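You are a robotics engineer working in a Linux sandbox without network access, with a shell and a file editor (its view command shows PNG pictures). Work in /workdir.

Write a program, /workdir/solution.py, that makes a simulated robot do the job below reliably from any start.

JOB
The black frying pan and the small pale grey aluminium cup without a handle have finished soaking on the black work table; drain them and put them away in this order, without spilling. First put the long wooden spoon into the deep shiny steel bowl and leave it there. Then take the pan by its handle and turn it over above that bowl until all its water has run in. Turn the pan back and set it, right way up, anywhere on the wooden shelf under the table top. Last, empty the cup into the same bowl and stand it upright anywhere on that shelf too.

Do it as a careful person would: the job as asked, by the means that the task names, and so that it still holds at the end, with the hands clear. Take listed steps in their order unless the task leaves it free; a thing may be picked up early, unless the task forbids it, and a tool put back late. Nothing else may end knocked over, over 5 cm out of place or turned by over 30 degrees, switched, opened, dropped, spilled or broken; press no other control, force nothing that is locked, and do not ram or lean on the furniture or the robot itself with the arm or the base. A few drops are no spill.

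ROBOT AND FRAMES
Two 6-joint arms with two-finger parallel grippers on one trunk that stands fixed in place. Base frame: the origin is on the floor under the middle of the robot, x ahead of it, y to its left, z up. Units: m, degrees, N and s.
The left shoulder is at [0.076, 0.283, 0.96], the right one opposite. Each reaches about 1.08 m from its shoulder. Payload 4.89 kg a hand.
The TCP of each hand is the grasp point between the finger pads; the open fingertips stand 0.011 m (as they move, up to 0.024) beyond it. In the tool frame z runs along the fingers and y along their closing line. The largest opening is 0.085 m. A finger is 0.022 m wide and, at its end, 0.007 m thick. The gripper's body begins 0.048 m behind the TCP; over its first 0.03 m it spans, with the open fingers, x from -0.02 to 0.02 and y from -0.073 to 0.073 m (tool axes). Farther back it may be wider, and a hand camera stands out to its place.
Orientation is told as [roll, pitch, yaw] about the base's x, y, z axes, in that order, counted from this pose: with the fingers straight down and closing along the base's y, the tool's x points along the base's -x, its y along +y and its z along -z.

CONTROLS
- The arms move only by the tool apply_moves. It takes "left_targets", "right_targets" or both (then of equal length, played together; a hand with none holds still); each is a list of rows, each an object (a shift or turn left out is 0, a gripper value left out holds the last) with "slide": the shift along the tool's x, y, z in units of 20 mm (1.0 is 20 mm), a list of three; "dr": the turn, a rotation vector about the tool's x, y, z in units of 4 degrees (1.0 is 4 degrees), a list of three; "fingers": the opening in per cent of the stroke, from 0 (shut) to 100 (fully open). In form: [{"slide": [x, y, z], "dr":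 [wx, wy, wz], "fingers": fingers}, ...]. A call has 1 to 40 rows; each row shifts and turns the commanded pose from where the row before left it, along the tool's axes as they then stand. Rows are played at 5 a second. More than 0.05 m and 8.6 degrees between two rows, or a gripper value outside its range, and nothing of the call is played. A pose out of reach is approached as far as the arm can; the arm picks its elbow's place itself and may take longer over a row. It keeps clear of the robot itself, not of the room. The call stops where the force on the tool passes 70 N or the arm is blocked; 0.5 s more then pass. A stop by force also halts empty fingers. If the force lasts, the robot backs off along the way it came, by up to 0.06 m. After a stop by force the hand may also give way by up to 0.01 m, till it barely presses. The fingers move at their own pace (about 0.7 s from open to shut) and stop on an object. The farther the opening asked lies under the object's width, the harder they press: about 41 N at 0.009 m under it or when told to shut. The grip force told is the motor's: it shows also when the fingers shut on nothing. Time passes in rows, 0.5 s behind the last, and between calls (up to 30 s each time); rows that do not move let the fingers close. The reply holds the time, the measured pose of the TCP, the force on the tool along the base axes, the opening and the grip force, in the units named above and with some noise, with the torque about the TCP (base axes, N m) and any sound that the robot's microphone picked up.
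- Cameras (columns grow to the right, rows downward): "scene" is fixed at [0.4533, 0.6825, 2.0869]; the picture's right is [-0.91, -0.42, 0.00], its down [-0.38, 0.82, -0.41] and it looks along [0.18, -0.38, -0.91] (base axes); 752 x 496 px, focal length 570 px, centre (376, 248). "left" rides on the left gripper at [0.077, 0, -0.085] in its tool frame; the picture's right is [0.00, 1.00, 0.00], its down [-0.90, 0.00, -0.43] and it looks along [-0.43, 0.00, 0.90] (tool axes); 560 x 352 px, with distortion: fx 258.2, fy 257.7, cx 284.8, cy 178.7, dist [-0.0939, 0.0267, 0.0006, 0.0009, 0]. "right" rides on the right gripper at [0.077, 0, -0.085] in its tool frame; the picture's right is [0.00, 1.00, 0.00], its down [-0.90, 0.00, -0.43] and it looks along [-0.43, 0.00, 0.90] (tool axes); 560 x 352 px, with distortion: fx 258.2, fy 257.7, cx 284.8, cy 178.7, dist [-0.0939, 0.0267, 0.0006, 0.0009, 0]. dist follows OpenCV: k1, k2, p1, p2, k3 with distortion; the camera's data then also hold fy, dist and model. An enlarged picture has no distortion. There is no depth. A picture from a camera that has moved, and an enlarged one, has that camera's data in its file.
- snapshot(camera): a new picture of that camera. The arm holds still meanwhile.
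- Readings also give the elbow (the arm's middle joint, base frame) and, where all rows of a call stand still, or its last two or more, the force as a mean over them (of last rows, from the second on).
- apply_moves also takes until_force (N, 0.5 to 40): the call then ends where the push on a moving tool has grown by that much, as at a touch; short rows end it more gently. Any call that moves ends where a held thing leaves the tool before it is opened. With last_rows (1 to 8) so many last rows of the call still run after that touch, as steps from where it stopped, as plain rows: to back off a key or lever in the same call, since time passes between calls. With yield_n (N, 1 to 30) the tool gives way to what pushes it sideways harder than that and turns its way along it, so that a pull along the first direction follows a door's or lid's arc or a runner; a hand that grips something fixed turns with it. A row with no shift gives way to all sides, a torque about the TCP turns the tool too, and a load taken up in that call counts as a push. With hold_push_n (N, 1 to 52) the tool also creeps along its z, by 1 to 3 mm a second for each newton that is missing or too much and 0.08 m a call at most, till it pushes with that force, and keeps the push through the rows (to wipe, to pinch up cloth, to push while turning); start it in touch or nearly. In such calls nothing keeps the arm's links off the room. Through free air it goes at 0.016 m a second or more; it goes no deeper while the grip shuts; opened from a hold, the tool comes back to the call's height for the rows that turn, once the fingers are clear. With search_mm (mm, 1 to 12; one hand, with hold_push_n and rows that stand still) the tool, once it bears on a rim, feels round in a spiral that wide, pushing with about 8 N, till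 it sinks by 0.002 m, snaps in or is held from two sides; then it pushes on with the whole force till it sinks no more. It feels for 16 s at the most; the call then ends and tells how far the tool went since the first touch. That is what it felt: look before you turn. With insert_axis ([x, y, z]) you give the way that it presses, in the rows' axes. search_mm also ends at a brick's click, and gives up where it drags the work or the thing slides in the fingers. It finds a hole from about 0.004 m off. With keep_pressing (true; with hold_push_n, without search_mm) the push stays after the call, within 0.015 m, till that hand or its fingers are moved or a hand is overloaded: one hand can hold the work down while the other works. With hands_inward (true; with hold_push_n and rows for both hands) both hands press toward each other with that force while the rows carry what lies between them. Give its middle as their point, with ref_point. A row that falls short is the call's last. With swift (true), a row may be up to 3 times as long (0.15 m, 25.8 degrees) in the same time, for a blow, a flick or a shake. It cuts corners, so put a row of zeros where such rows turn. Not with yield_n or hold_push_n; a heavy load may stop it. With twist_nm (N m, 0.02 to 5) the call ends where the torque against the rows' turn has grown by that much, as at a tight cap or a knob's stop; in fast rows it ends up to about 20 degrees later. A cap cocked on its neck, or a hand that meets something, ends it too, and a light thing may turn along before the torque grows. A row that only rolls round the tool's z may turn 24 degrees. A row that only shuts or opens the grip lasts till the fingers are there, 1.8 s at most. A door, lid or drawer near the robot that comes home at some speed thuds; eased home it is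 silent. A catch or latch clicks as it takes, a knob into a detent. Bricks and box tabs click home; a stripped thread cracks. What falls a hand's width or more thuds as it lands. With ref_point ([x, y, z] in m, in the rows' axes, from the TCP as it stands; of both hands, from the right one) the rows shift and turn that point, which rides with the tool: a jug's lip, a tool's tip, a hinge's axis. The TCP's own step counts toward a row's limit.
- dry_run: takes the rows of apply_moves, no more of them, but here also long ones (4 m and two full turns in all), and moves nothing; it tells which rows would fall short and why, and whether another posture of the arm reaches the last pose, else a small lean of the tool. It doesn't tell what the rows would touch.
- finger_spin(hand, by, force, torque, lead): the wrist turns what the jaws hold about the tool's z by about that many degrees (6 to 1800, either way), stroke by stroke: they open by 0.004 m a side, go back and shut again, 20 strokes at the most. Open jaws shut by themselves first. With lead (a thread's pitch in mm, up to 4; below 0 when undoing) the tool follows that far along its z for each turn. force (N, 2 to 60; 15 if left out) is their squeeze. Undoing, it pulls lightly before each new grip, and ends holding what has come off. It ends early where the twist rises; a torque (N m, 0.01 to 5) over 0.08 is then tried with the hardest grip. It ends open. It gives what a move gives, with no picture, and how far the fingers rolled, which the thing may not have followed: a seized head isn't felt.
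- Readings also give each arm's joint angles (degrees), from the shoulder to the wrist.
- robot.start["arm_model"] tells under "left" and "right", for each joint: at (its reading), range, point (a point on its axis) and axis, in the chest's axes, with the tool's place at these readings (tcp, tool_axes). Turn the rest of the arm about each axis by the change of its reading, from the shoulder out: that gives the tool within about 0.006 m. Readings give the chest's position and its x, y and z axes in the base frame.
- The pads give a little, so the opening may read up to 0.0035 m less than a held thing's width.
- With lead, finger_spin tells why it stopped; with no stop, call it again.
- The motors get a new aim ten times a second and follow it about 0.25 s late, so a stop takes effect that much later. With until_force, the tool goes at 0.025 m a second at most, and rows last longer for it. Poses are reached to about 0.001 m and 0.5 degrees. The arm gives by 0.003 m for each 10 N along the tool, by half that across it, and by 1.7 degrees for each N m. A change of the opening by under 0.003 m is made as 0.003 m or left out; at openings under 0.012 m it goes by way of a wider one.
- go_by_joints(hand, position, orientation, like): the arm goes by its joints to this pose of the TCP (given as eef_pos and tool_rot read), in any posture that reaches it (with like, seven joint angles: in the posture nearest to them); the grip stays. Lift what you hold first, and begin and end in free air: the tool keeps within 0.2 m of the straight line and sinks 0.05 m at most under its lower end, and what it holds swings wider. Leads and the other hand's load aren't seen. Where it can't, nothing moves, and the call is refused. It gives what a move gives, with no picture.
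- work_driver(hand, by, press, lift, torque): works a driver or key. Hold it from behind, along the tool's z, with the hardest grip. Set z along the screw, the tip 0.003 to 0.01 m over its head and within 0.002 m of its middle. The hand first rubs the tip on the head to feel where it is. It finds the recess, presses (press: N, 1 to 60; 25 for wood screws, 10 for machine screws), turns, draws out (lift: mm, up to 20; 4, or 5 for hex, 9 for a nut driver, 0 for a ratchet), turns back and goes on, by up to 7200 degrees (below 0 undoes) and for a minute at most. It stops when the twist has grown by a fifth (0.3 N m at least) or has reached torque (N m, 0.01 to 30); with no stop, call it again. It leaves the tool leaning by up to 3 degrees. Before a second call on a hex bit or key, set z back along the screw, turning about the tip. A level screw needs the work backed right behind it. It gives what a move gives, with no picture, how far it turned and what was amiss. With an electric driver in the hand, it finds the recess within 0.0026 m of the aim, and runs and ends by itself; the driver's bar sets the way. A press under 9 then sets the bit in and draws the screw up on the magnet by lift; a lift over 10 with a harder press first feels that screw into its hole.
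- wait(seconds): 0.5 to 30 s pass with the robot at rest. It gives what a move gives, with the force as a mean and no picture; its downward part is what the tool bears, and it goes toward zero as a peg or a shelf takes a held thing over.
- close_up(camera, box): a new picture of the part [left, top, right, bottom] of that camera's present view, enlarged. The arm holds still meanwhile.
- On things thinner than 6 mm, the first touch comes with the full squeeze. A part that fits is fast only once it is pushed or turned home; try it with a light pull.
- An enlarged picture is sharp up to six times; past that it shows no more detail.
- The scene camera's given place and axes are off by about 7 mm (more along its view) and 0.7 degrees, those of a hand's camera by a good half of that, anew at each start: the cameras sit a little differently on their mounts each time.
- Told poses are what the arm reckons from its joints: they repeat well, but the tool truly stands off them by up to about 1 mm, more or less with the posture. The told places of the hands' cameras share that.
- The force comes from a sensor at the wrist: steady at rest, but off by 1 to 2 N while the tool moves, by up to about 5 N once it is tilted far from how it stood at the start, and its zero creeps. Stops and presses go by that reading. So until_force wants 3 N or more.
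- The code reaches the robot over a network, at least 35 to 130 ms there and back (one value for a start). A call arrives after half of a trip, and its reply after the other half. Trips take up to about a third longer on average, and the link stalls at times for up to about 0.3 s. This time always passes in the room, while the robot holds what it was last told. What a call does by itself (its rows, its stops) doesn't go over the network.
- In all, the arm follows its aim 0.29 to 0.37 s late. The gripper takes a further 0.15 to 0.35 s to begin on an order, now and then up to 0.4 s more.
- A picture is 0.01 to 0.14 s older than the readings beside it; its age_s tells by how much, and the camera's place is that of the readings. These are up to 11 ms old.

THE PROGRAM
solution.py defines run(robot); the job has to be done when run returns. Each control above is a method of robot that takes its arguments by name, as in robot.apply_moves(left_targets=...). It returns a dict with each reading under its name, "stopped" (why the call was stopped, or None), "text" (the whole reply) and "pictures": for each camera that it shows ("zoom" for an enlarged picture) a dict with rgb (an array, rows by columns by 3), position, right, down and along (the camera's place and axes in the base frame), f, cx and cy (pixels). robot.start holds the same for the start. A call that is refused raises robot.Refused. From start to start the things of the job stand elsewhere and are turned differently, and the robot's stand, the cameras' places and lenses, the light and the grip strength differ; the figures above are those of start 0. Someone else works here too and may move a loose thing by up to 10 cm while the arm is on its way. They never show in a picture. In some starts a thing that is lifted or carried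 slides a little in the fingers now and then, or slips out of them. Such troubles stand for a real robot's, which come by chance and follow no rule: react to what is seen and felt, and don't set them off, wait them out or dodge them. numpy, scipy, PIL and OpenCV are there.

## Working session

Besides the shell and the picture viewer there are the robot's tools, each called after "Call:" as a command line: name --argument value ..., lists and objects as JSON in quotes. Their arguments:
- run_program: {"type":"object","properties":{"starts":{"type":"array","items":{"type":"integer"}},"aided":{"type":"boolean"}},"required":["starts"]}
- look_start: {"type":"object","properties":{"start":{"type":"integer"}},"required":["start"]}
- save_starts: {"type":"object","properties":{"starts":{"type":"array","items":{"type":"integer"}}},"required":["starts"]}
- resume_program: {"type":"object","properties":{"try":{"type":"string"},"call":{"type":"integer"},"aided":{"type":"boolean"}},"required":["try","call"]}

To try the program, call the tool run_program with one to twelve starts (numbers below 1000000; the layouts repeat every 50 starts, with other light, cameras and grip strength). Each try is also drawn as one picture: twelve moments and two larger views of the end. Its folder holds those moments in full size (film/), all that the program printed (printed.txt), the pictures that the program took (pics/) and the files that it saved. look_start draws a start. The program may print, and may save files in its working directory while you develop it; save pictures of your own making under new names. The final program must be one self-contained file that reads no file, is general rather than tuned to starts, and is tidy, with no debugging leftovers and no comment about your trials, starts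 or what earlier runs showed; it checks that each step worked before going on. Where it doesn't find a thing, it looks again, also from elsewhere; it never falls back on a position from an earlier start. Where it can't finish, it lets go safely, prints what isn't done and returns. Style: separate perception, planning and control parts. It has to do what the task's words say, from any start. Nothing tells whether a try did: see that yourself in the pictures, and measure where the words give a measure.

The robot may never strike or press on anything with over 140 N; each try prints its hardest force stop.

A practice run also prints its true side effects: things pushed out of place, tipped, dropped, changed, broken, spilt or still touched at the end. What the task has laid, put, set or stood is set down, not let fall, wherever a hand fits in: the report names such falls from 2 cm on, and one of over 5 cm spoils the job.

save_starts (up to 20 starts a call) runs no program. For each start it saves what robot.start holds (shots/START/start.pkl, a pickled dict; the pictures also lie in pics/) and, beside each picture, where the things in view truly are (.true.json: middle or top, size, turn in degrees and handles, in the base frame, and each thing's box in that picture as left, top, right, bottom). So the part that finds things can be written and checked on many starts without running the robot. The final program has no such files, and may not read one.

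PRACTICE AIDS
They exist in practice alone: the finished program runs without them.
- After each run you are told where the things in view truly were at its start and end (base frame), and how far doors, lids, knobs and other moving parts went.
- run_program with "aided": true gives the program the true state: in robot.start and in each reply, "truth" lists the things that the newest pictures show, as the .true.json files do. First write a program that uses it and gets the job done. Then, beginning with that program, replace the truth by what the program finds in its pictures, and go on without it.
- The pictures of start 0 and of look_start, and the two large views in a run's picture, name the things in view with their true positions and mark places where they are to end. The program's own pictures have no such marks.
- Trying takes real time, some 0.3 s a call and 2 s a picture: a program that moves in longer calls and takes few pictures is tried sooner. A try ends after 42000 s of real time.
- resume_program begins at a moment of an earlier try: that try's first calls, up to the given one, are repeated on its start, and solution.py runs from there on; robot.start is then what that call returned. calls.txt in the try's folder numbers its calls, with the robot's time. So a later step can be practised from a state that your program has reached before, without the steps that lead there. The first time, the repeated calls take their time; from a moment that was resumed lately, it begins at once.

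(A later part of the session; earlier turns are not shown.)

View /workdir/v/a.jpg

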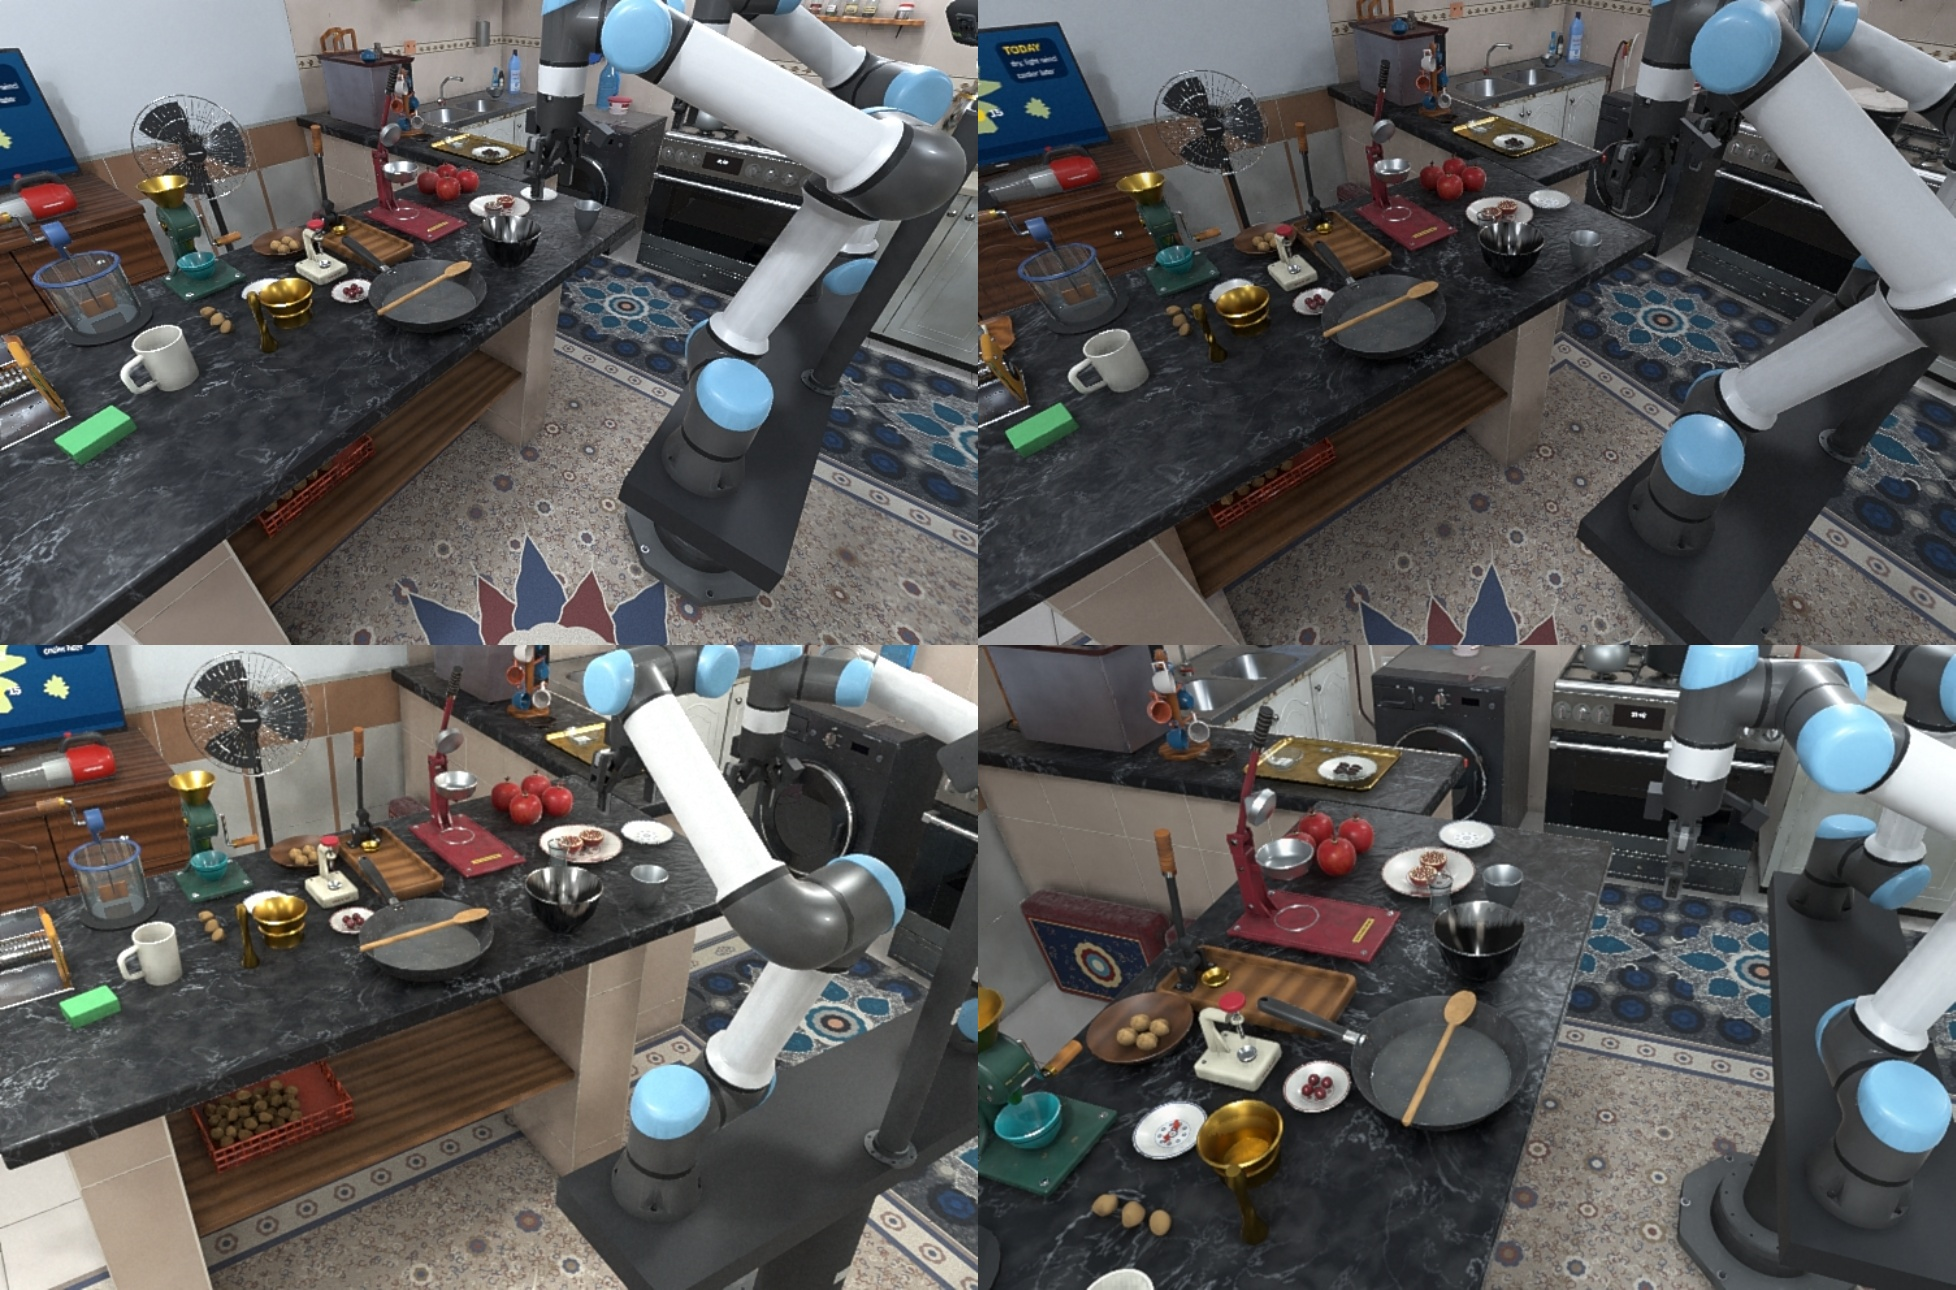

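```bash
mkdir -p /workdir/dev; cd /workdir; cat > dev/lib0.py <<'E'
import numpy as np, pickle
from scipy.spatial.transform import Rotation as Rot, Slerp
R0=np.diag([-1.,1,-1])
def rpy(r,p,y): return Rot.from_euler('xyz',[r,p,y],degrees=True).as_matrix()@R0
def torpy(R): return Rot.from_matrix(R@R0).as_euler('xyz',degrees=True)
def rot(ax,deg):
    ax=np.array(ax,float); return Rot.from_rotvec(ax/np.linalg.norm(ax)*np.radians(deg)).as_matrix()
class Bot:
    def __init__(s,robot):
        s.r=robot; s.last=robot.start; s.n=0
        s.cmd={h:s.meas(h) for h in('left','right')}
    def meas(s,h): return np.array(s.last[h+'_eef_pos']),rpy(*s.last[h+'_tool_rot'])
    def rows(s,h,poses,fingers=None):
        p,R=s.cmd[h]; out=[]
        for q,S in poses:
            row={'slide':(R.T@(q-p)/0.02).tolist(),'dr':(np.degrees(Rot.from_matrix(R.T@S).as_rotvec())/4).tolist()}
            if fingers is not None: row['fingers']=fingers
            out.append(row); p,R=q,S
        return out
    def line(s,h,q,S,v=0.04,w=7):
        p,R=s.cmd[h]; q=np.array(q,float); rv=Rot.from_matrix(S@R.T).as_rotvec()
        n=int(max(1,np.ceil(np.linalg.norm(q-p)/v),np.ceil(np.degrees(np.linalg.norm(rv))/w)))
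        return [(p+(q-p)*k/n,Rot.from_rotvec(rv*k/n).as_matrix()@R) for k in range(1,n+1)]
    def play(s,h,poses,fingers=None,**kw):
        for i in range(0,len(poses),40):
            ch=poses[i:i+40]
            s.last=s.r.apply_moves(**{h+'_targets':s.rows(h,ch,fingers)},**kw)
            s.cmd[h]=ch[-1]
            s.show(h)
            if s.last['stopped']:
                s.cmd[h]=s.meas(h); break
        return s.last
    def show(s,h):
        l=s.last; p,R=s.meas(h); q,S=s.cmd[h]
        print('t',l['t'],h,l[h+'_eef_pos'],l[h+'_tool_rot'],'err',np.round((p-q)*1000,1),np.round(np.degrees(Rot.from_matrix(R@S.T).as_rotvec()),1),'F',l[h+'_wrist_force'],'T',l[h+'_wrist_torque'],'op',l[h+'_opening'],l[h+'_grasp_force'],'q',l[h+'_joint angles'],'stop',l['stopped'],list(l.get('pictures',{})))
    def go(s,h,q,S=None,v=0.04,w=7,fingers=None,**kw):
        if S is None: S=s.cmd[h][1]
        return s.play(h,s.line(h,q,S,v,w),fingers,**kw)
    def grip(s,h,f,n=3): return s.play(h,[s.cmd[h]]*n,f)
    def snap(s,c): return s.r.snapshot(camera=c)['pictures'][c]
    def zoom(s,c,box): return s.r.close_up(camera=c,box=box)['pictures']['zoom']
E
cat > dev/e1.py <<'E'
def run(robot):
    import os; print(os.getcwd(), os.path.exists('/workdir/dev'))
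    b=Bot(robot)
    r=b.go('left',[0.62,0.5,1.25],rpy(0,0,0)); print(r['text'])
    b.snap('left')
    b.go('left',[0.85,0.5,1.15],rpy(0,0,0)); b.snap('left')
    z=b.zoom('left',[200,100,380,260]); print({k:(v if k!='rgb' else v.shape) for k,v in z.items()})
    b.go('left',[0.85,0.42,1.12],rpy(0,0,90)); b.snap('left')
    b.go('left',[0.62,0.5,1.25],rpy(0,0,0))
    b.go('left',[0.45,0.5,1.1],rpy(0,-30,0)); b.snap('left')
    b.go('left',[0.45,0.5,0.9],rpy(0,-20,0)); b.snap('left')
    b.go('left',[0.48,0.5,0.75],rpy(0,-30,0)); b.snap('left')
    b.go('right',[0.55,-0.11,1.05],rpy(0,-40,0)); b.snap('right')
    b.go('right',[0.5,-0.11,1.02],rpy(0,-60,0)); b.snap('right')
    b.snap('scene')
E
cat dev/lib0.py dev/e1.py > solution.py
```

```text
(no output)
```

Call:
run_program --starts '[0]' --aided true

```text
start 0: the program ran to its end; ended at 22 s after 19 calls; force stops 0; side effects: none; picture: runs/004_start0/film.png
truly, at the start (base frame, m): wooden spoon middle [0.731, 0.5, 0.984], turned -90.0 degrees; deep steel bowl middle [0.679, 0.142, 0.978], turned 111.0 degrees; frying pan middle [0.818, 0.5, 0.971], turned 0.0 degrees; aluminium cup middle [0.671, -0.114, 0.968], turned -49.0 degrees
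truly, at the end (base frame, m): wooden spoon middle [0.731, 0.5, 0.984], turned -90.0 degrees; deep steel bowl middle [0.679, 0.142, 0.978], turned 111.0 degrees; frying pan middle [0.818, 0.5, 0.971], turned 0.0 degrees; work table shelf top [1.0, 0.59, 0.425], turned -90.0 degrees; aluminium cup middle [0.671, -0.114, 0.968], turned -49.0 degrees; tea glass middle [0.88, 0.06, 0.969], turned -90.0 degrees
truly, parts that move: cherry stoner plunger slides from 0 (shut) to 22 (open) mm: -0 at the start, -0 to -0 on the way, -0 at the end; nutcracker lever turns from 0 (shut) to 80 (open) degrees: 0 at the start, 0 to 0 on the way, 0 at the end
1
left_joint angles: [-21.9, 10.1, 0.0, 63.1, 73.1, 89.9, -22.0]
left_elbow: [0.1321, 0.4408, 1.3782]
right_eef_pos: [0.3854, -0.0374, 1.2789]
right_tool_rot: [-0.1, 0.0, 0.0]
right_wrist_force: [0.4, -0.3, 0.1]
right_wrist_torque: [0.04, 0.06, 0.0]
right_opening: 0.0851
right_grasp_force: 0.0
right_joint angles: [34.2, 2.3, 0.0, 67.3, 69.6, 90.0, 34.2]
right_elbow: [0.0699, -0.4051, 1.3851]
left joints allow a turn about the tool's z of: [150.0, -190.0]
chest position: [0.0001, -0.0002, 0.9601]
chest axes: [[1.0, 0.0, 0.0], [0.0, 1.0, 0.0001], [0.0, -0.0001, 1.0]]
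t 4.6 left [0.8504, 0.5008, 1.1492] [0.0, 0.1, 0.0] err [ 0.4  0.8 -0.8] [0.  0.1 0. ] F [-0.5, 0.3, 0.8] T [-0.03, -0.09, 0.01] op 0.0851 0.0 q [-15.5, 49.5, 0.0, 17.0, 66.5, 90.0, -15.6] stop None []
{'position': array([0.773 , 0.5008, 1.2351]), 'right': array([ 7.e-04,  1.e+00, -5.e-04]), 'down': array([ 9.027e-01, -4.000e-04,  4.303e-01]), 'along': array([ 4.303e-01, -7.000e-04, -9.027e-01]), 'f': 552.1, 'cx': 268.6, 'cy': 172.1, 'age_s': 0.024, 'rgb': (350, 560, 3)}
t 8.3 left [0.8503, 0.42, 1.1195] [0.1, -0.1, 90.0] err [ 0.3  0.  -0.5] [0.1 0.1 0. ] F [-0.4, 0.6, 1.6] T [-0.09, -0.05, 0.01] op 0.0851 0.1 q [-9.7, 45.0, 0.0, 30.0, 74.9, 90.1, 80.3] stop None []
t 11.9 left [0.6205, 0.5, 1.2498] [0.0, -0.2, 0.1] err [ 0.5  0.  -0.2] [ 0.  -0.2  0.1] F [-0.3, 0.2, 0.5] T [0.0, -0.05, 0.01] op 0.0851 0.0 q [-21.8, 10.0, 0.0, 63.2, 73.4, 90.0, -21.7] stop None []
t 13.9 left [0.4505, 0.5005, 1.0997] [-0.2, -30.1, 0.1] err [ 0.5  0.5 -0.3] [-0.2 -0.1 -0. ] F [0.0, -0.2, -0.1] T [0.09, -0.05, 0.0] op 0.0851 0.0 q [-45.2, -33.6, 0.0, 129.8, 118.3, 69.0, -41.1] stop None []
t 16.1 left [0.4497, 0.4999, 0.8997] [-0.1, -20.2, 0.2] err [-0.3 -0.1 -0.3] [-0.1 -0.2  0.2] F [-0.3, -0.4, 0.4] T [0.09, -0.06, 0.02] op 0.0851 0.1 q [-39.7, -12.0, 0.0, 146.7, 150.6, 77.2, -37.8] stop None []
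t 17.8 left [0.4796, 0.5003, 0.7501] [-0.1, -29.8, 0.2] err [-0.4  0.3  0.1] [-0.1  0.2  0.2] F [0.3, -0.4, 0.0] T [0.11, -0.03, 0.02] op 0.0851 0.0 q [-40.6, 34.9, 0.0, 153.2, 211.7, 71.1, -36.5] stop None []
t 20.4 right [0.5494, -0.1098, 1.05] [0.1, -39.9, 0.0] err [-0.6  0.2  0. ] [0.1 0.1 0.1] F [0.2, -1.4, -1.5] T [0.14, -0.14, 0.11] op 0.0851 0.0 q [25.7, 3.2, 0.0, 118.9, 159.2, 106.1, 20.3] stop None []
t 22.0 right [0.4998, -0.1102, 1.0201] [-0.4, -59.9, 0.6] err [-0.2 -0.2  0.1] [-0.2  0.1  0.3] F [0.4, -2.1, -2.4] T [0.12, -0.29, 0.24] op 0.0851 0.2 q [32.9, 10.4, 0.0, 134.0, 199.8, 117.9, 17.7] stop None []
```

```bash
cd /workdir/runs/004_start0; ls . pics film; head -12 printed.txt; cat calls.txt | cut -c1-150; cd /workdir; cat > mont.py <<'E'
import sys,cv2,numpy as np,os
def mont(files,out,cols=3,w=640):
    ims=[]
    for f in files:
        im=cv2.imread(f); h=int(w*0.66); s=min(w/im.shape[1],h/im.shape[0]); im=cv2.resize(im,None,fx=s,fy=s,interpolation=cv2.INTER_AREA if s<1 else cv2.INTER_CUBIC)
        c=np.zeros((h,w,3),np.uint8); c[:im.shape[0],:im.shape[1]]=im[:h,:w]
        cv2.putText(c,'/'.join(f.split('/')[-3::2])[-32:],(4,16),0,0.5,(0,255,255),1); ims.append(c)
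    while len(ims)%cols: ims.append(ims[0]*0)
    cv2.imwrite(out,np.vstack([np.hstack(ims[i:i+cols]) for i in range(0,len(ims),cols)]),[1,88])
if __name__=='__main__': mont(sys.argv[4:],sys.argv[1],int(sys.argv[2]),int(sys.argv[3]))
E
python3 mont.py v/a.jpg 3 640 $(ls runs/004_start0/pics/*.png | grep -v 000_)
```

```text
.:
calls.txt
film
film.png
pics
printed.txt
solution.py

film:
00_0s.png
01_0s.png
02_8s.png
03_8s.png
04_14s.png
05_14s.png
06_20s.png
07_20s.png
08_22s.png
09_22s.png
10_22s.png
11_22s.png

pics:
000_left.json
000_left.png
000_right.json
000_right.png
000_scene.json
000_scene.png
002_left.json
002_left.png
004_left.json
004_left.png
005_zoom.json
005_zoom.png
008_left.json
008_left.png
012_left.json
012_left.png
014_left.json
014_left.png
016_left.json
016_left.png
019_right.json
019_right.png
021_right.json
021_right.png
022_scene.json
022_scene.png
/workdir/runs/004_start0 True
t 2.1 left [0.6194, 0.5006, 1.2497] [-0.1, 0.0, -0.1] err [-0.6  0.6 -0.3] [-0.1  0.  -0.1] F [-0.1, 0.2, 1.3] T [-0.03, -0.02, 0.01] op 0.0851 0.1 q [-21.9, 10.1, 0.0, 63.1, 73.1, 89.9, -22.0] stop None []
t: 2.1
left_eef_pos: [0.6194, 0.5006, 1.2497]
left_tool_rot: [-0.1, 0.0, -0.1]
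left_wrist_force: [-0.1, 0.2, 1.3]
left_wrist_torque: [-0.03, -0.02, 0.01]
left_opening: 0.0851
left_grasp_force: 0.1
left_joint angles: [-21.9, 10.1, 0.0, 63.1, 73.1, 89.9, -22.0]
left_elbow: [0.1321, 0.4408, 1.3782]
right_eef_pos: [0.3854, -0.0374, 1.2789]
1 2.1 s apply_moves
2 2.3 s snapshot
3 4.6 s apply_moves
4 4.8 s snapshot
5 4.9 s close_up
6 8.3 s apply_moves
7 8.5 s snapshot
8 11.9 s apply_moves
9 13.9 s apply_moves
10 14.0 s snapshot
11 16.1 s apply_moves
12 16.2 s snapshot
13 17.8 s apply_moves
14 18.0 s snapshot
15 20.4 s apply_moves
16 20.6 s snapshot
17 22.0 s apply_moves
18 22.1 s snapshot
19 22.2 s snapshot
```

View /workdir/v/a.jpg

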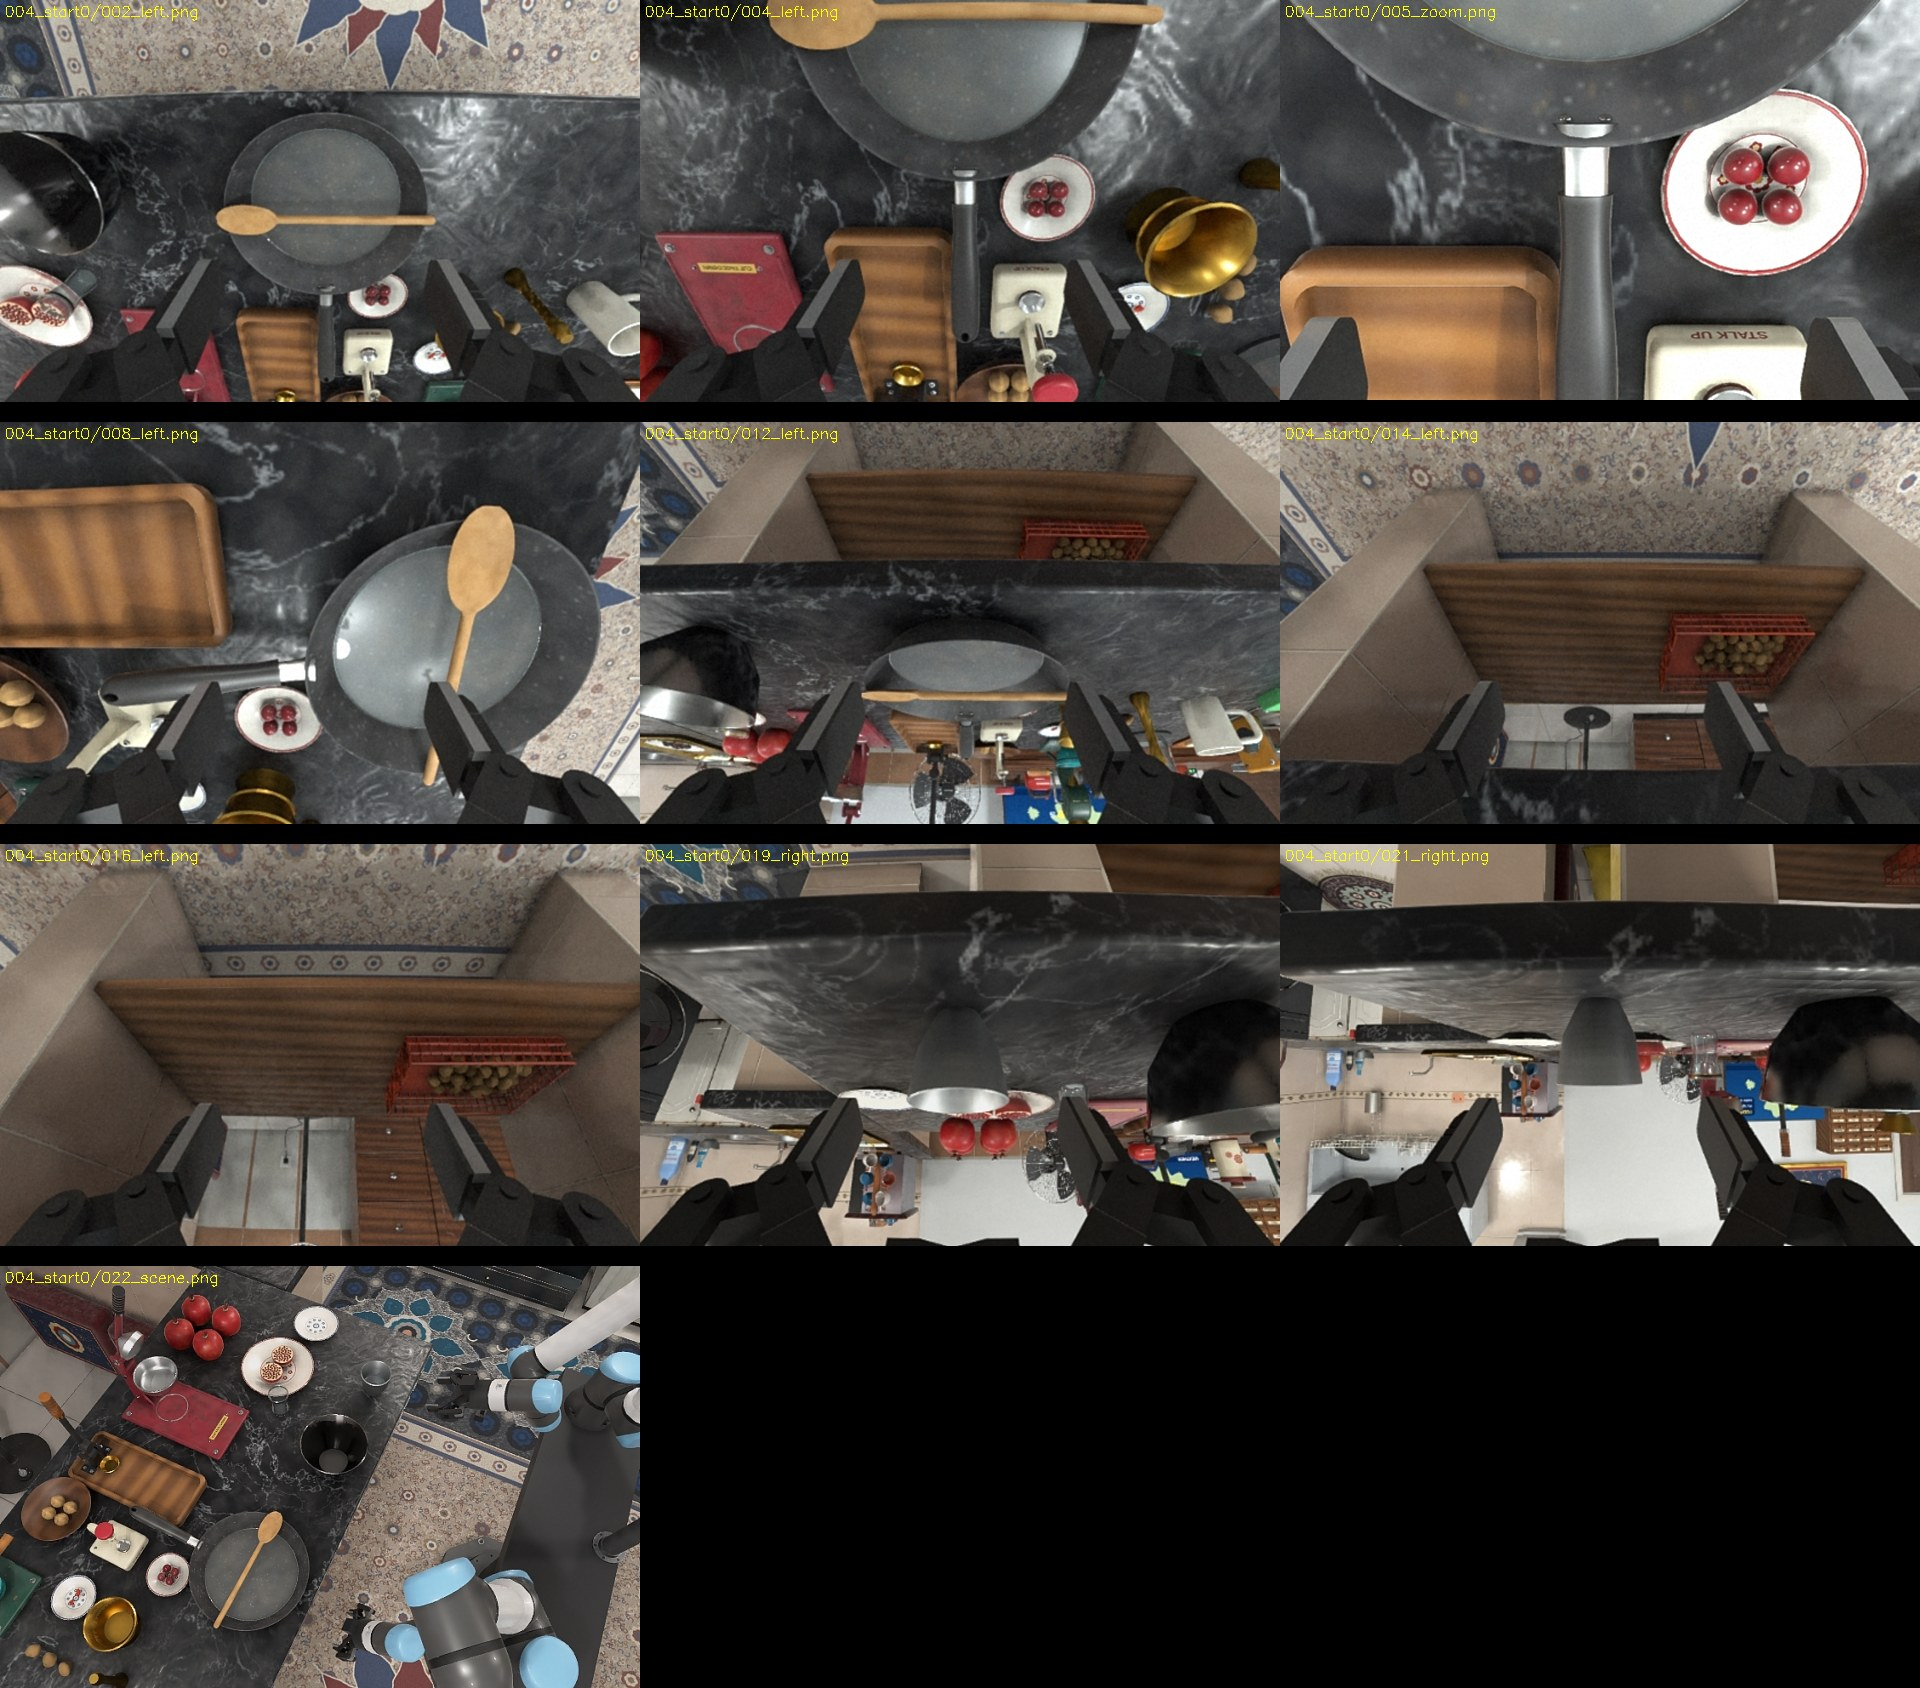

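```bash
cd /workdir; cat > cam.py <<'E'
import json,cv2,numpy as np
class Cam:
    def __init__(s,path):
        d=json.load(open(path.replace('.png','.json'))); s.d=d; s.img=cv2.imread(path)
        s.p=np.array(d['position']); s.R=np.array([d['right'],d['down'],d['along']])
        s.K=np.array([[d['f'],0,d['cx']],[0,d.get('fy',d['f']),d['cy']],[0,0,1]]); s.dist=np.array(d.get('dist',[0]*5),float)
    def proj(s,P):
        P=np.asarray(P,float); c=(P-s.p)@s.R.T; x=c[...,0]/c[...,2]; y=c[...,1]/c[...,2]
        k1,k2,p1,p2,k3=s.dist; r2=x*x+y*y; g=1+k1*r2+k2*r2**2+k3*r2**3
        xd=x*g+2*p1*x*y+p2*(r2+2*x*x); yd=y*g+p1*(r2+2*y*y)+2*p2*x*y
        uv=np.stack([xd*s.K[0,0]+s.K[0,2],yd*s.K[1,1]+s.K[1,2]],-1); uv[c[...,2]<=0]=-1e4
        return uv
    def ray(s,u,v):
        n=cv2.undistortPoints(np.array([[[u,v]]],float),s.K,s.dist)[0,0]; return s.R.T@np.array([n[0],n[1],1])
    def hit(s,u,v,ax,val):
        r=s.ray(u,v); return s.p+r*(val-s.p[ax])/r[ax]
    def plane(s,ax,val,a,b,res,grid=0.02):
        # a: horizontal range, b: vertical range (top to bottom); remaining axes in order given by ax
        A=np.arange(a[0],a[1],res*np.sign(a[1]-a[0])); B=np.arange(b[0],b[1],res*np.sign(b[1]-b[0]))
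        AA,BB=np.meshgrid(A,B); C=np.full_like(AA,val)
        P=np.stack({2:[BB,AA,C],0:[C,AA,BB],1:[AA,C,BB]}[ax],-1)
        uv=s.proj(P).astype(np.float32); im=cv2.remap(s.img,uv[...,0],uv[...,1],cv2.INTER_CUBIC)
        if grid:
            im=(255*(im/255.)**0.7).astype(np.uint8); o=im.copy()
            for g in np.arange(np.ceil(min(a)/grid),max(a)/grid)*grid:
                i=int(round(abs(g-a[0])/res)); cv2.line(o,(i,0),(i,len(B)),(0,255,0),1); cv2.putText(im,f'{g:.2f}',(i+1,10),0,0.33,(0,255,255),1)
            for g in np.arange(np.ceil(min(b)/grid),max(b)/grid)*grid:
                i=int(round(abs(g-b[0])/res)); cv2.line(o,(0,i),(len(A),i),(0,255,0),1); cv2.putText(im,f'{g:.2f}',(0,i-1),0,0.33,(0,255,255),1)
            im=cv2.addWeighted(im,0.8,o,0.2,0)
        return im
def tile(ims,out):
    w=sum(i.shape[1] for i in ims[0]); rows=[]
    W=max(sum(i.shape[1] for i in r) for r in ims)
    for r in ims:
        h=max(i.shape[0] for i in r); c=np.zeros((h,W,3),np.uint8); x=0
        for i in r: c[:i.shape[0],x:x+i.shape[1]]=i; x+=i.shape[1]
        rows.append(c)
    cv2.imwrite(out,np.vstack(rows),[1,90])
E
python3 -c "
from cam import *
P='runs/004_start0/pics/'
a=Cam(P+'002_left.png').plane(2,0.928,(0.7,0.3),(0.95,0.5),0.001,0.05)
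b=Cam(P+'008_left.png').plane(1,0.5,(0.82,1.08),(1.04,0.92),0.0003,0.01)
c=Cam(P+'016_left.png').plane(2,0.425,(1.15,0.05),(1.3,0.65),0.0015,0.05)
d=Cam(P+'021_right.png').plane(0,0.671,(-0.05,-0.18),(1.02,0.91),0.0003,0.01)
e=Cam(P+'004_left.png').plane(2,0.99,(0.62,0.42),(1.08,0.82),0.0006,0.02)
tile([[a,c,e],[b,d]],'v/a.jpg')
c=Cam(P+'021_right.png')
for v in (52,53,86,88): print(c.hit(280,v,0,0.55),c.hit(280,v,2,0.928))
c=Cam(P+'012_left.png')
for v in (121,146): print(c.hit(280,v,0,0.55),c.hit(280,v,2,0.928))
"
```

```text
[ 0.55       -0.11481733  0.89803365] [ 0.50072004 -0.11392769  0.928     ]
[ 0.55       -0.11481188  0.8987658 ] [ 0.50156318 -0.11393909  0.928     ]
[ 0.55       -0.11464396  0.92228413] [ 0.53752045 -0.11443206  0.928     ]
[ 0.55      -0.1146345  0.9236722] [ 0.54037047 -0.11447156  0.928     ]
[0.55       0.49407691 0.91029819] [0.53354925 0.49457438 0.928     ]
[0.55       0.49460011 0.94927095] [0.57390894 0.49393694 0.928     ]
```

View /workdir/v/a.jpg

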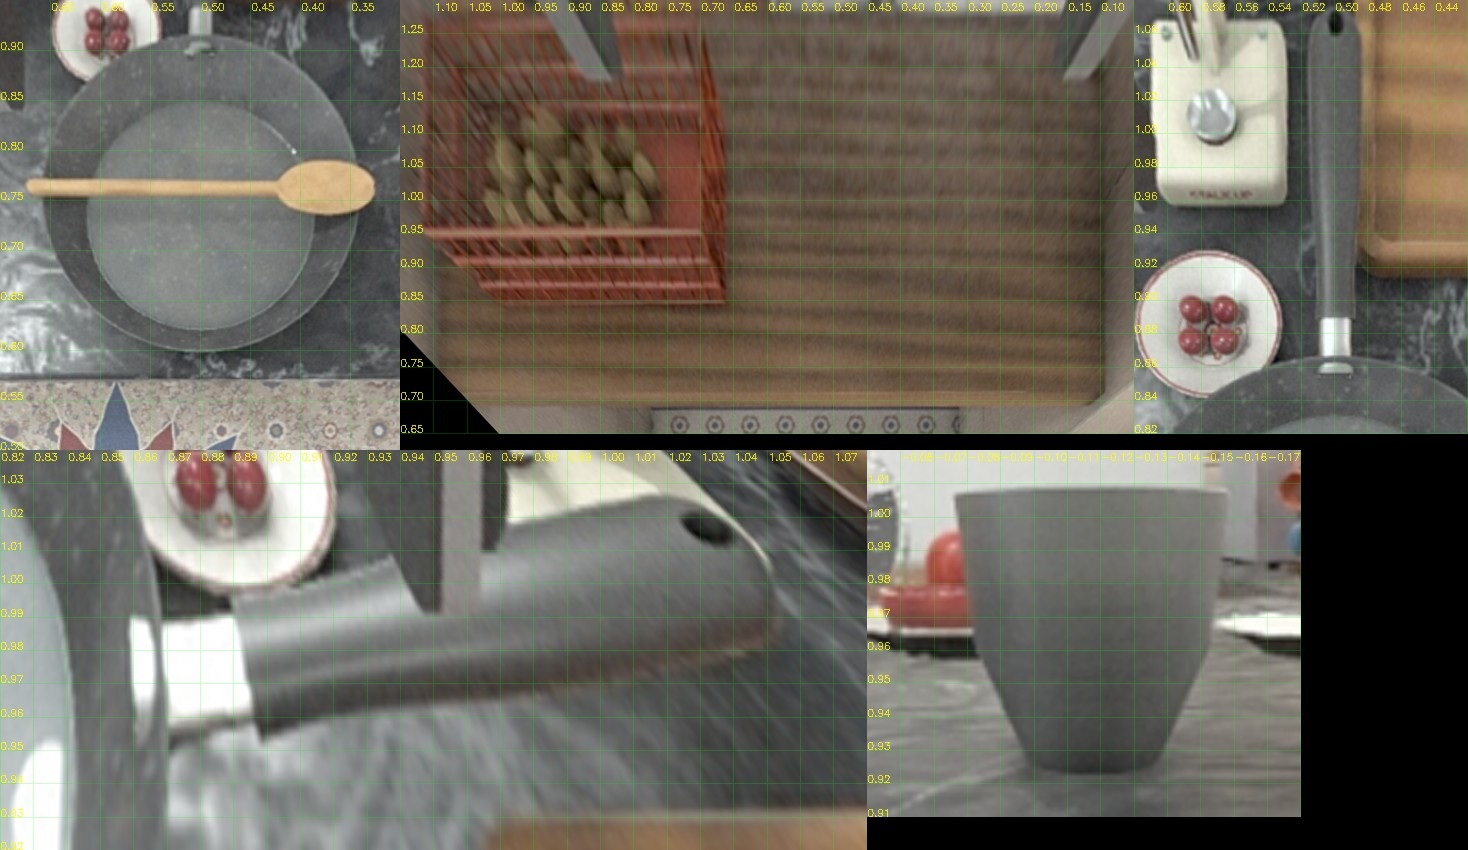

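```bash
cd /workdir; cat > dev/e2.py <<'E'
def truth(b):
    for t in b.last.get('truth',[]):
        print('   ',t['name'],t.get('centre'),t.get('yaw'),t.get('tilt'),t.get('foot_top_z'),{k:v for k,v in t.items() if k not in('name','centre','yaw','tilt','foot_top_z','size','box')})
def run(robot):
    b=Bot(robot)
    print(robot.start.get('truth'))
    bowl=np.array([0.679,0.142,0.928])
    R=rpy(0,0,-90)
    b.go('left',[0.731,0.57,1.08],R,fingers=50)
    b.go('left',[0.731,0.57,0.985],R,v=0.02); b.snap('left')
    b.grip('left',0); 
    b.go('left',[0.731,0.57,1.15],R,v=0.03); b.snap('left')
    # head tip is 0.22 from TCP toward -y
    a=48
    R2=rot([1,0,0],a)@R
    d=np.array([0,np.cos(np.radians(a)),np.sin(np.radians(a))])
    tip=bowl+[0,-0.025,0.012]
    b.go('left',tip+0.22*d+[0,0,0.14],R2)
    b.snap('left'); b.snap('scene')
    b.go('left',tip+0.22*d+[0,0,0.02],R2,v=0.02)
    b.go('left',tip+0.22*d+[0,0,-0.01],R2,v=0.004,until_force=3)
    b.snap('left'); 
    b.grip('left',50); b.last=robot.snapshot(camera='left'); truth(b)
    p,S=b.cmd['left']; b.go('left',p-0.08*S[:,2]); b.last=robot.snapshot(camera='scene'); truth(b)
    R=rpy(0,-11,0)
    b.go('left',[0.85,0.5,1.12],R,fingers=60)
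    b.go('left',[0.90,0.5,1.03],R,v=0.03)
    b.go('left',[0.91,0.5,0.975],R,v=0.02); b.snap('left')
    b.grip('left',0); b.snap('left')
    for k in range(5):
        b.go('left',[0.91,0.5,0.985+0.01*k],R,v=0.005)
        b.last=robot.snapshot(camera='scene'); truth(b)
    b.snap('left')
    print(robot.wait(seconds=2)['text'])
    b.last=robot.snapshot(camera='scene'); truth(b)
E
cat dev/lib0.py dev/e2.py > solution.py
```

```text
(no output)
```

Call:
run_program --starts '[0]' --aided true

```text
start 0: the program ran to its end; ended at 41 s after 35 calls; force stops 0; side effects: frying pan is still touched; picture: runs/005_start0/film.png
truly, at the start (base frame, m): wooden spoon middle [0.731, 0.5, 0.984], turned -90.0 degrees; deep steel bowl middle [0.679, 0.142, 0.978], turned 111.0 degrees; frying pan middle [0.818, 0.5, 0.971], turned 0.0 degrees; aluminium cup middle [0.671, -0.114, 0.968], turned -49.0 degrees
truly, at the end (base frame, m): wooden spoon middle [0.679, 0.214, 1.035], turned -90.0 degrees; deep steel bowl middle [0.679, 0.142, 0.978], turned 112.0 degrees; frying pan middle [0.82, 0.5, 1.005], turned 0.0 degrees; aluminium cup middle [0.671, -0.114, 0.968], turned -49.0 degrees; sour cherry middle [0.917, 0.578, 0.942], turned -90.0 degrees; sour cherry middle [0.894, 0.578, 0.942], turned -90.0 degrees; saucer middle [0.905, 0.59, 0.937], turned -90.0 degrees; sour cherry middle [0.917, 0.601, 0.942], turned -90.0 degrees; sour cherry middle [0.894, 0.601, 0.942], turned -90.0 degrees; cherry stoner plunger middle [1.03, 0.58, 1.071], slid to -0.0 (shut 0.0, open 0.022); cherry stoner middle [1.05, 0.58, 0.991], turned -90.0 degrees; nutcracker middle [1.115, 0.41, 0.96], turned -90.0 degrees; brass mortar middle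 [0.94, 0.74, 0.964], turned -90.0 degrees; pinch of saffron middle [1.075, 0.717, 0.937], turned -90.0 degrees; saucer middle [1.075, 0.73, 0.937], turned -90.0 degrees; pinch of saffron middle [1.075, 0.741, 0.937], turned -90.0 degrees
truly, parts that move: cherry stoner plunger slides from 0 (shut) to 22 (open) mm: -0 at the start, -0 to -0 on the way, -0 at the end
one None {'handles': [[1.03, 0.58, 1.085]], 'moves': 'slides', 'axis': [0.0, 0.0, -1.0], 'now': -0.0, 'shut_open': [0.0, 0.022]}
    cherry stoner [1.05, 0.58, 0.991] -90.0 0 [0.928, 1.054] {}
    nutcracker [1.115, 0.41, 0.96] -90.0 0 [0.928, 0.993] {}
    brass mortar [0.94, 0.74, 0.964] -90.0 0 [0.928, 1.0] {}
    pinch of saffron [1.075, 0.717, 0.937] -90.0 0 [0.932, 0.942] {}
    saucer [1.075, 0.73, 0.937] -90.0 0 [0.928, 0.947] {}
    pinch of saffron [1.075, 0.741, 0.937] -90.0 0 [0.932, 0.942] {}
t: 40.3
left_eef_pos: [0.91, 0.5003, 1.0251]
left_tool_rot: [0.2, -10.8, 0.1]
left_wrist_force: [0.1, 0.3, -3.4]
left_mean force: [0.05, 0.11, -3.62]
left_wrist_torque: [-0.01, -0.15, -0.01]
left_opening: 0.0241
left_grasp_force: 40.4
left_joint angles: [-15.2, 46.2, 0.0, 45.1, 101.9, 87.3, -14.8]
left_elbow: [0.3581, 0.4939, 1.2541]
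right_eef_pos: [0.3855, -0.037, 1.2787]
right_tool_rot: [-0.1, 0.0, 0.0]
right_wrist_force: [0.5, -0.3, 0.3]
right_mean force: [0.69, 0.04, 0.01]
right_wrist_torque: [0.04, 0.08, 0.0]
right_opening: 0.0851
right_grasp_force: 0.0
right_joint angles: [34.2, 2.3, 0.0, 67.3, 69.6, 90.0, 34.2]
right_elbow: [0.0699, -0.4051, 1.3851]
chest position: [0.0002, -0.0001, 0.9601]
chest axes: [[1.0, 0.0, -0.0001], [0.0, 1.0, -0.0001], [0.0001, 0.0001, 1.0]]
    wooden spoon [0.679, 0.214, 1.035] -90.0 44 [0.924, 1.145] {'handles': [[0.679, 0.258, 1.075]]}
    deep steel bowl [0.679, 0.142, 0.978] 112.0 0 [0.928, 1.029] {}
    frying pan [0.82, 0.5, 1.005] 0.0 11 [0.92, 1.091] {'handles': [[0.973, 0.501, 1.056]]}
    aluminium cup [0.671, -0.114, 0.968] -49.0 0 [0.928, 1.008] {}
    sour cherry [0.917, 0.578, 0.942] -90.0 0 [0.932, 0.952] {}
    sour cherry [0.894, 0.578, 0.942] -90.0 0 [0.932, 0.952] {}
    saucer [0.905, 0.59, 0.937] -90.0 0 [0.928, 0.947] {}
    sour cherry [0.917, 0.601, 0.942] -90.0 0 [0.932, 0.952] {}
    sour cherry [0.894, 0.601, 0.942] -90.0 0 [0.932, 0.952] {}
    cherry stoner plunger [1.03, 0.58, 1.071] None None None {'handles': [[1.03, 0.58, 1.085]], 'moves': 'slides', 'axis': [0.0, 0.0, -1.0], 'now': -0.0, 'shut_open': [0.0, 0.022]}
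    cherry stoner [1.05, 0.58, 0.991] -90.0 0 [0.928, 1.054] {}
    nutcracker [1.115, 0.41, 0.96] -90.0 0 [0.928, 0.993] {}
    brass mortar [0.94, 0.74, 0.964] -90.0 0 [0.928, 1.0] {}
    pinch of saffron [1.075, 0.717, 0.937] -90.0 0 [0.932, 0.942] {}
    saucer [1.075, 0.73, 0.937] -90.0 0 [0.928, 0.947] {}
    pinch of saffron [1.075, 0.741, 0.937] -90.0 0 [0.932, 0.942] {}
```

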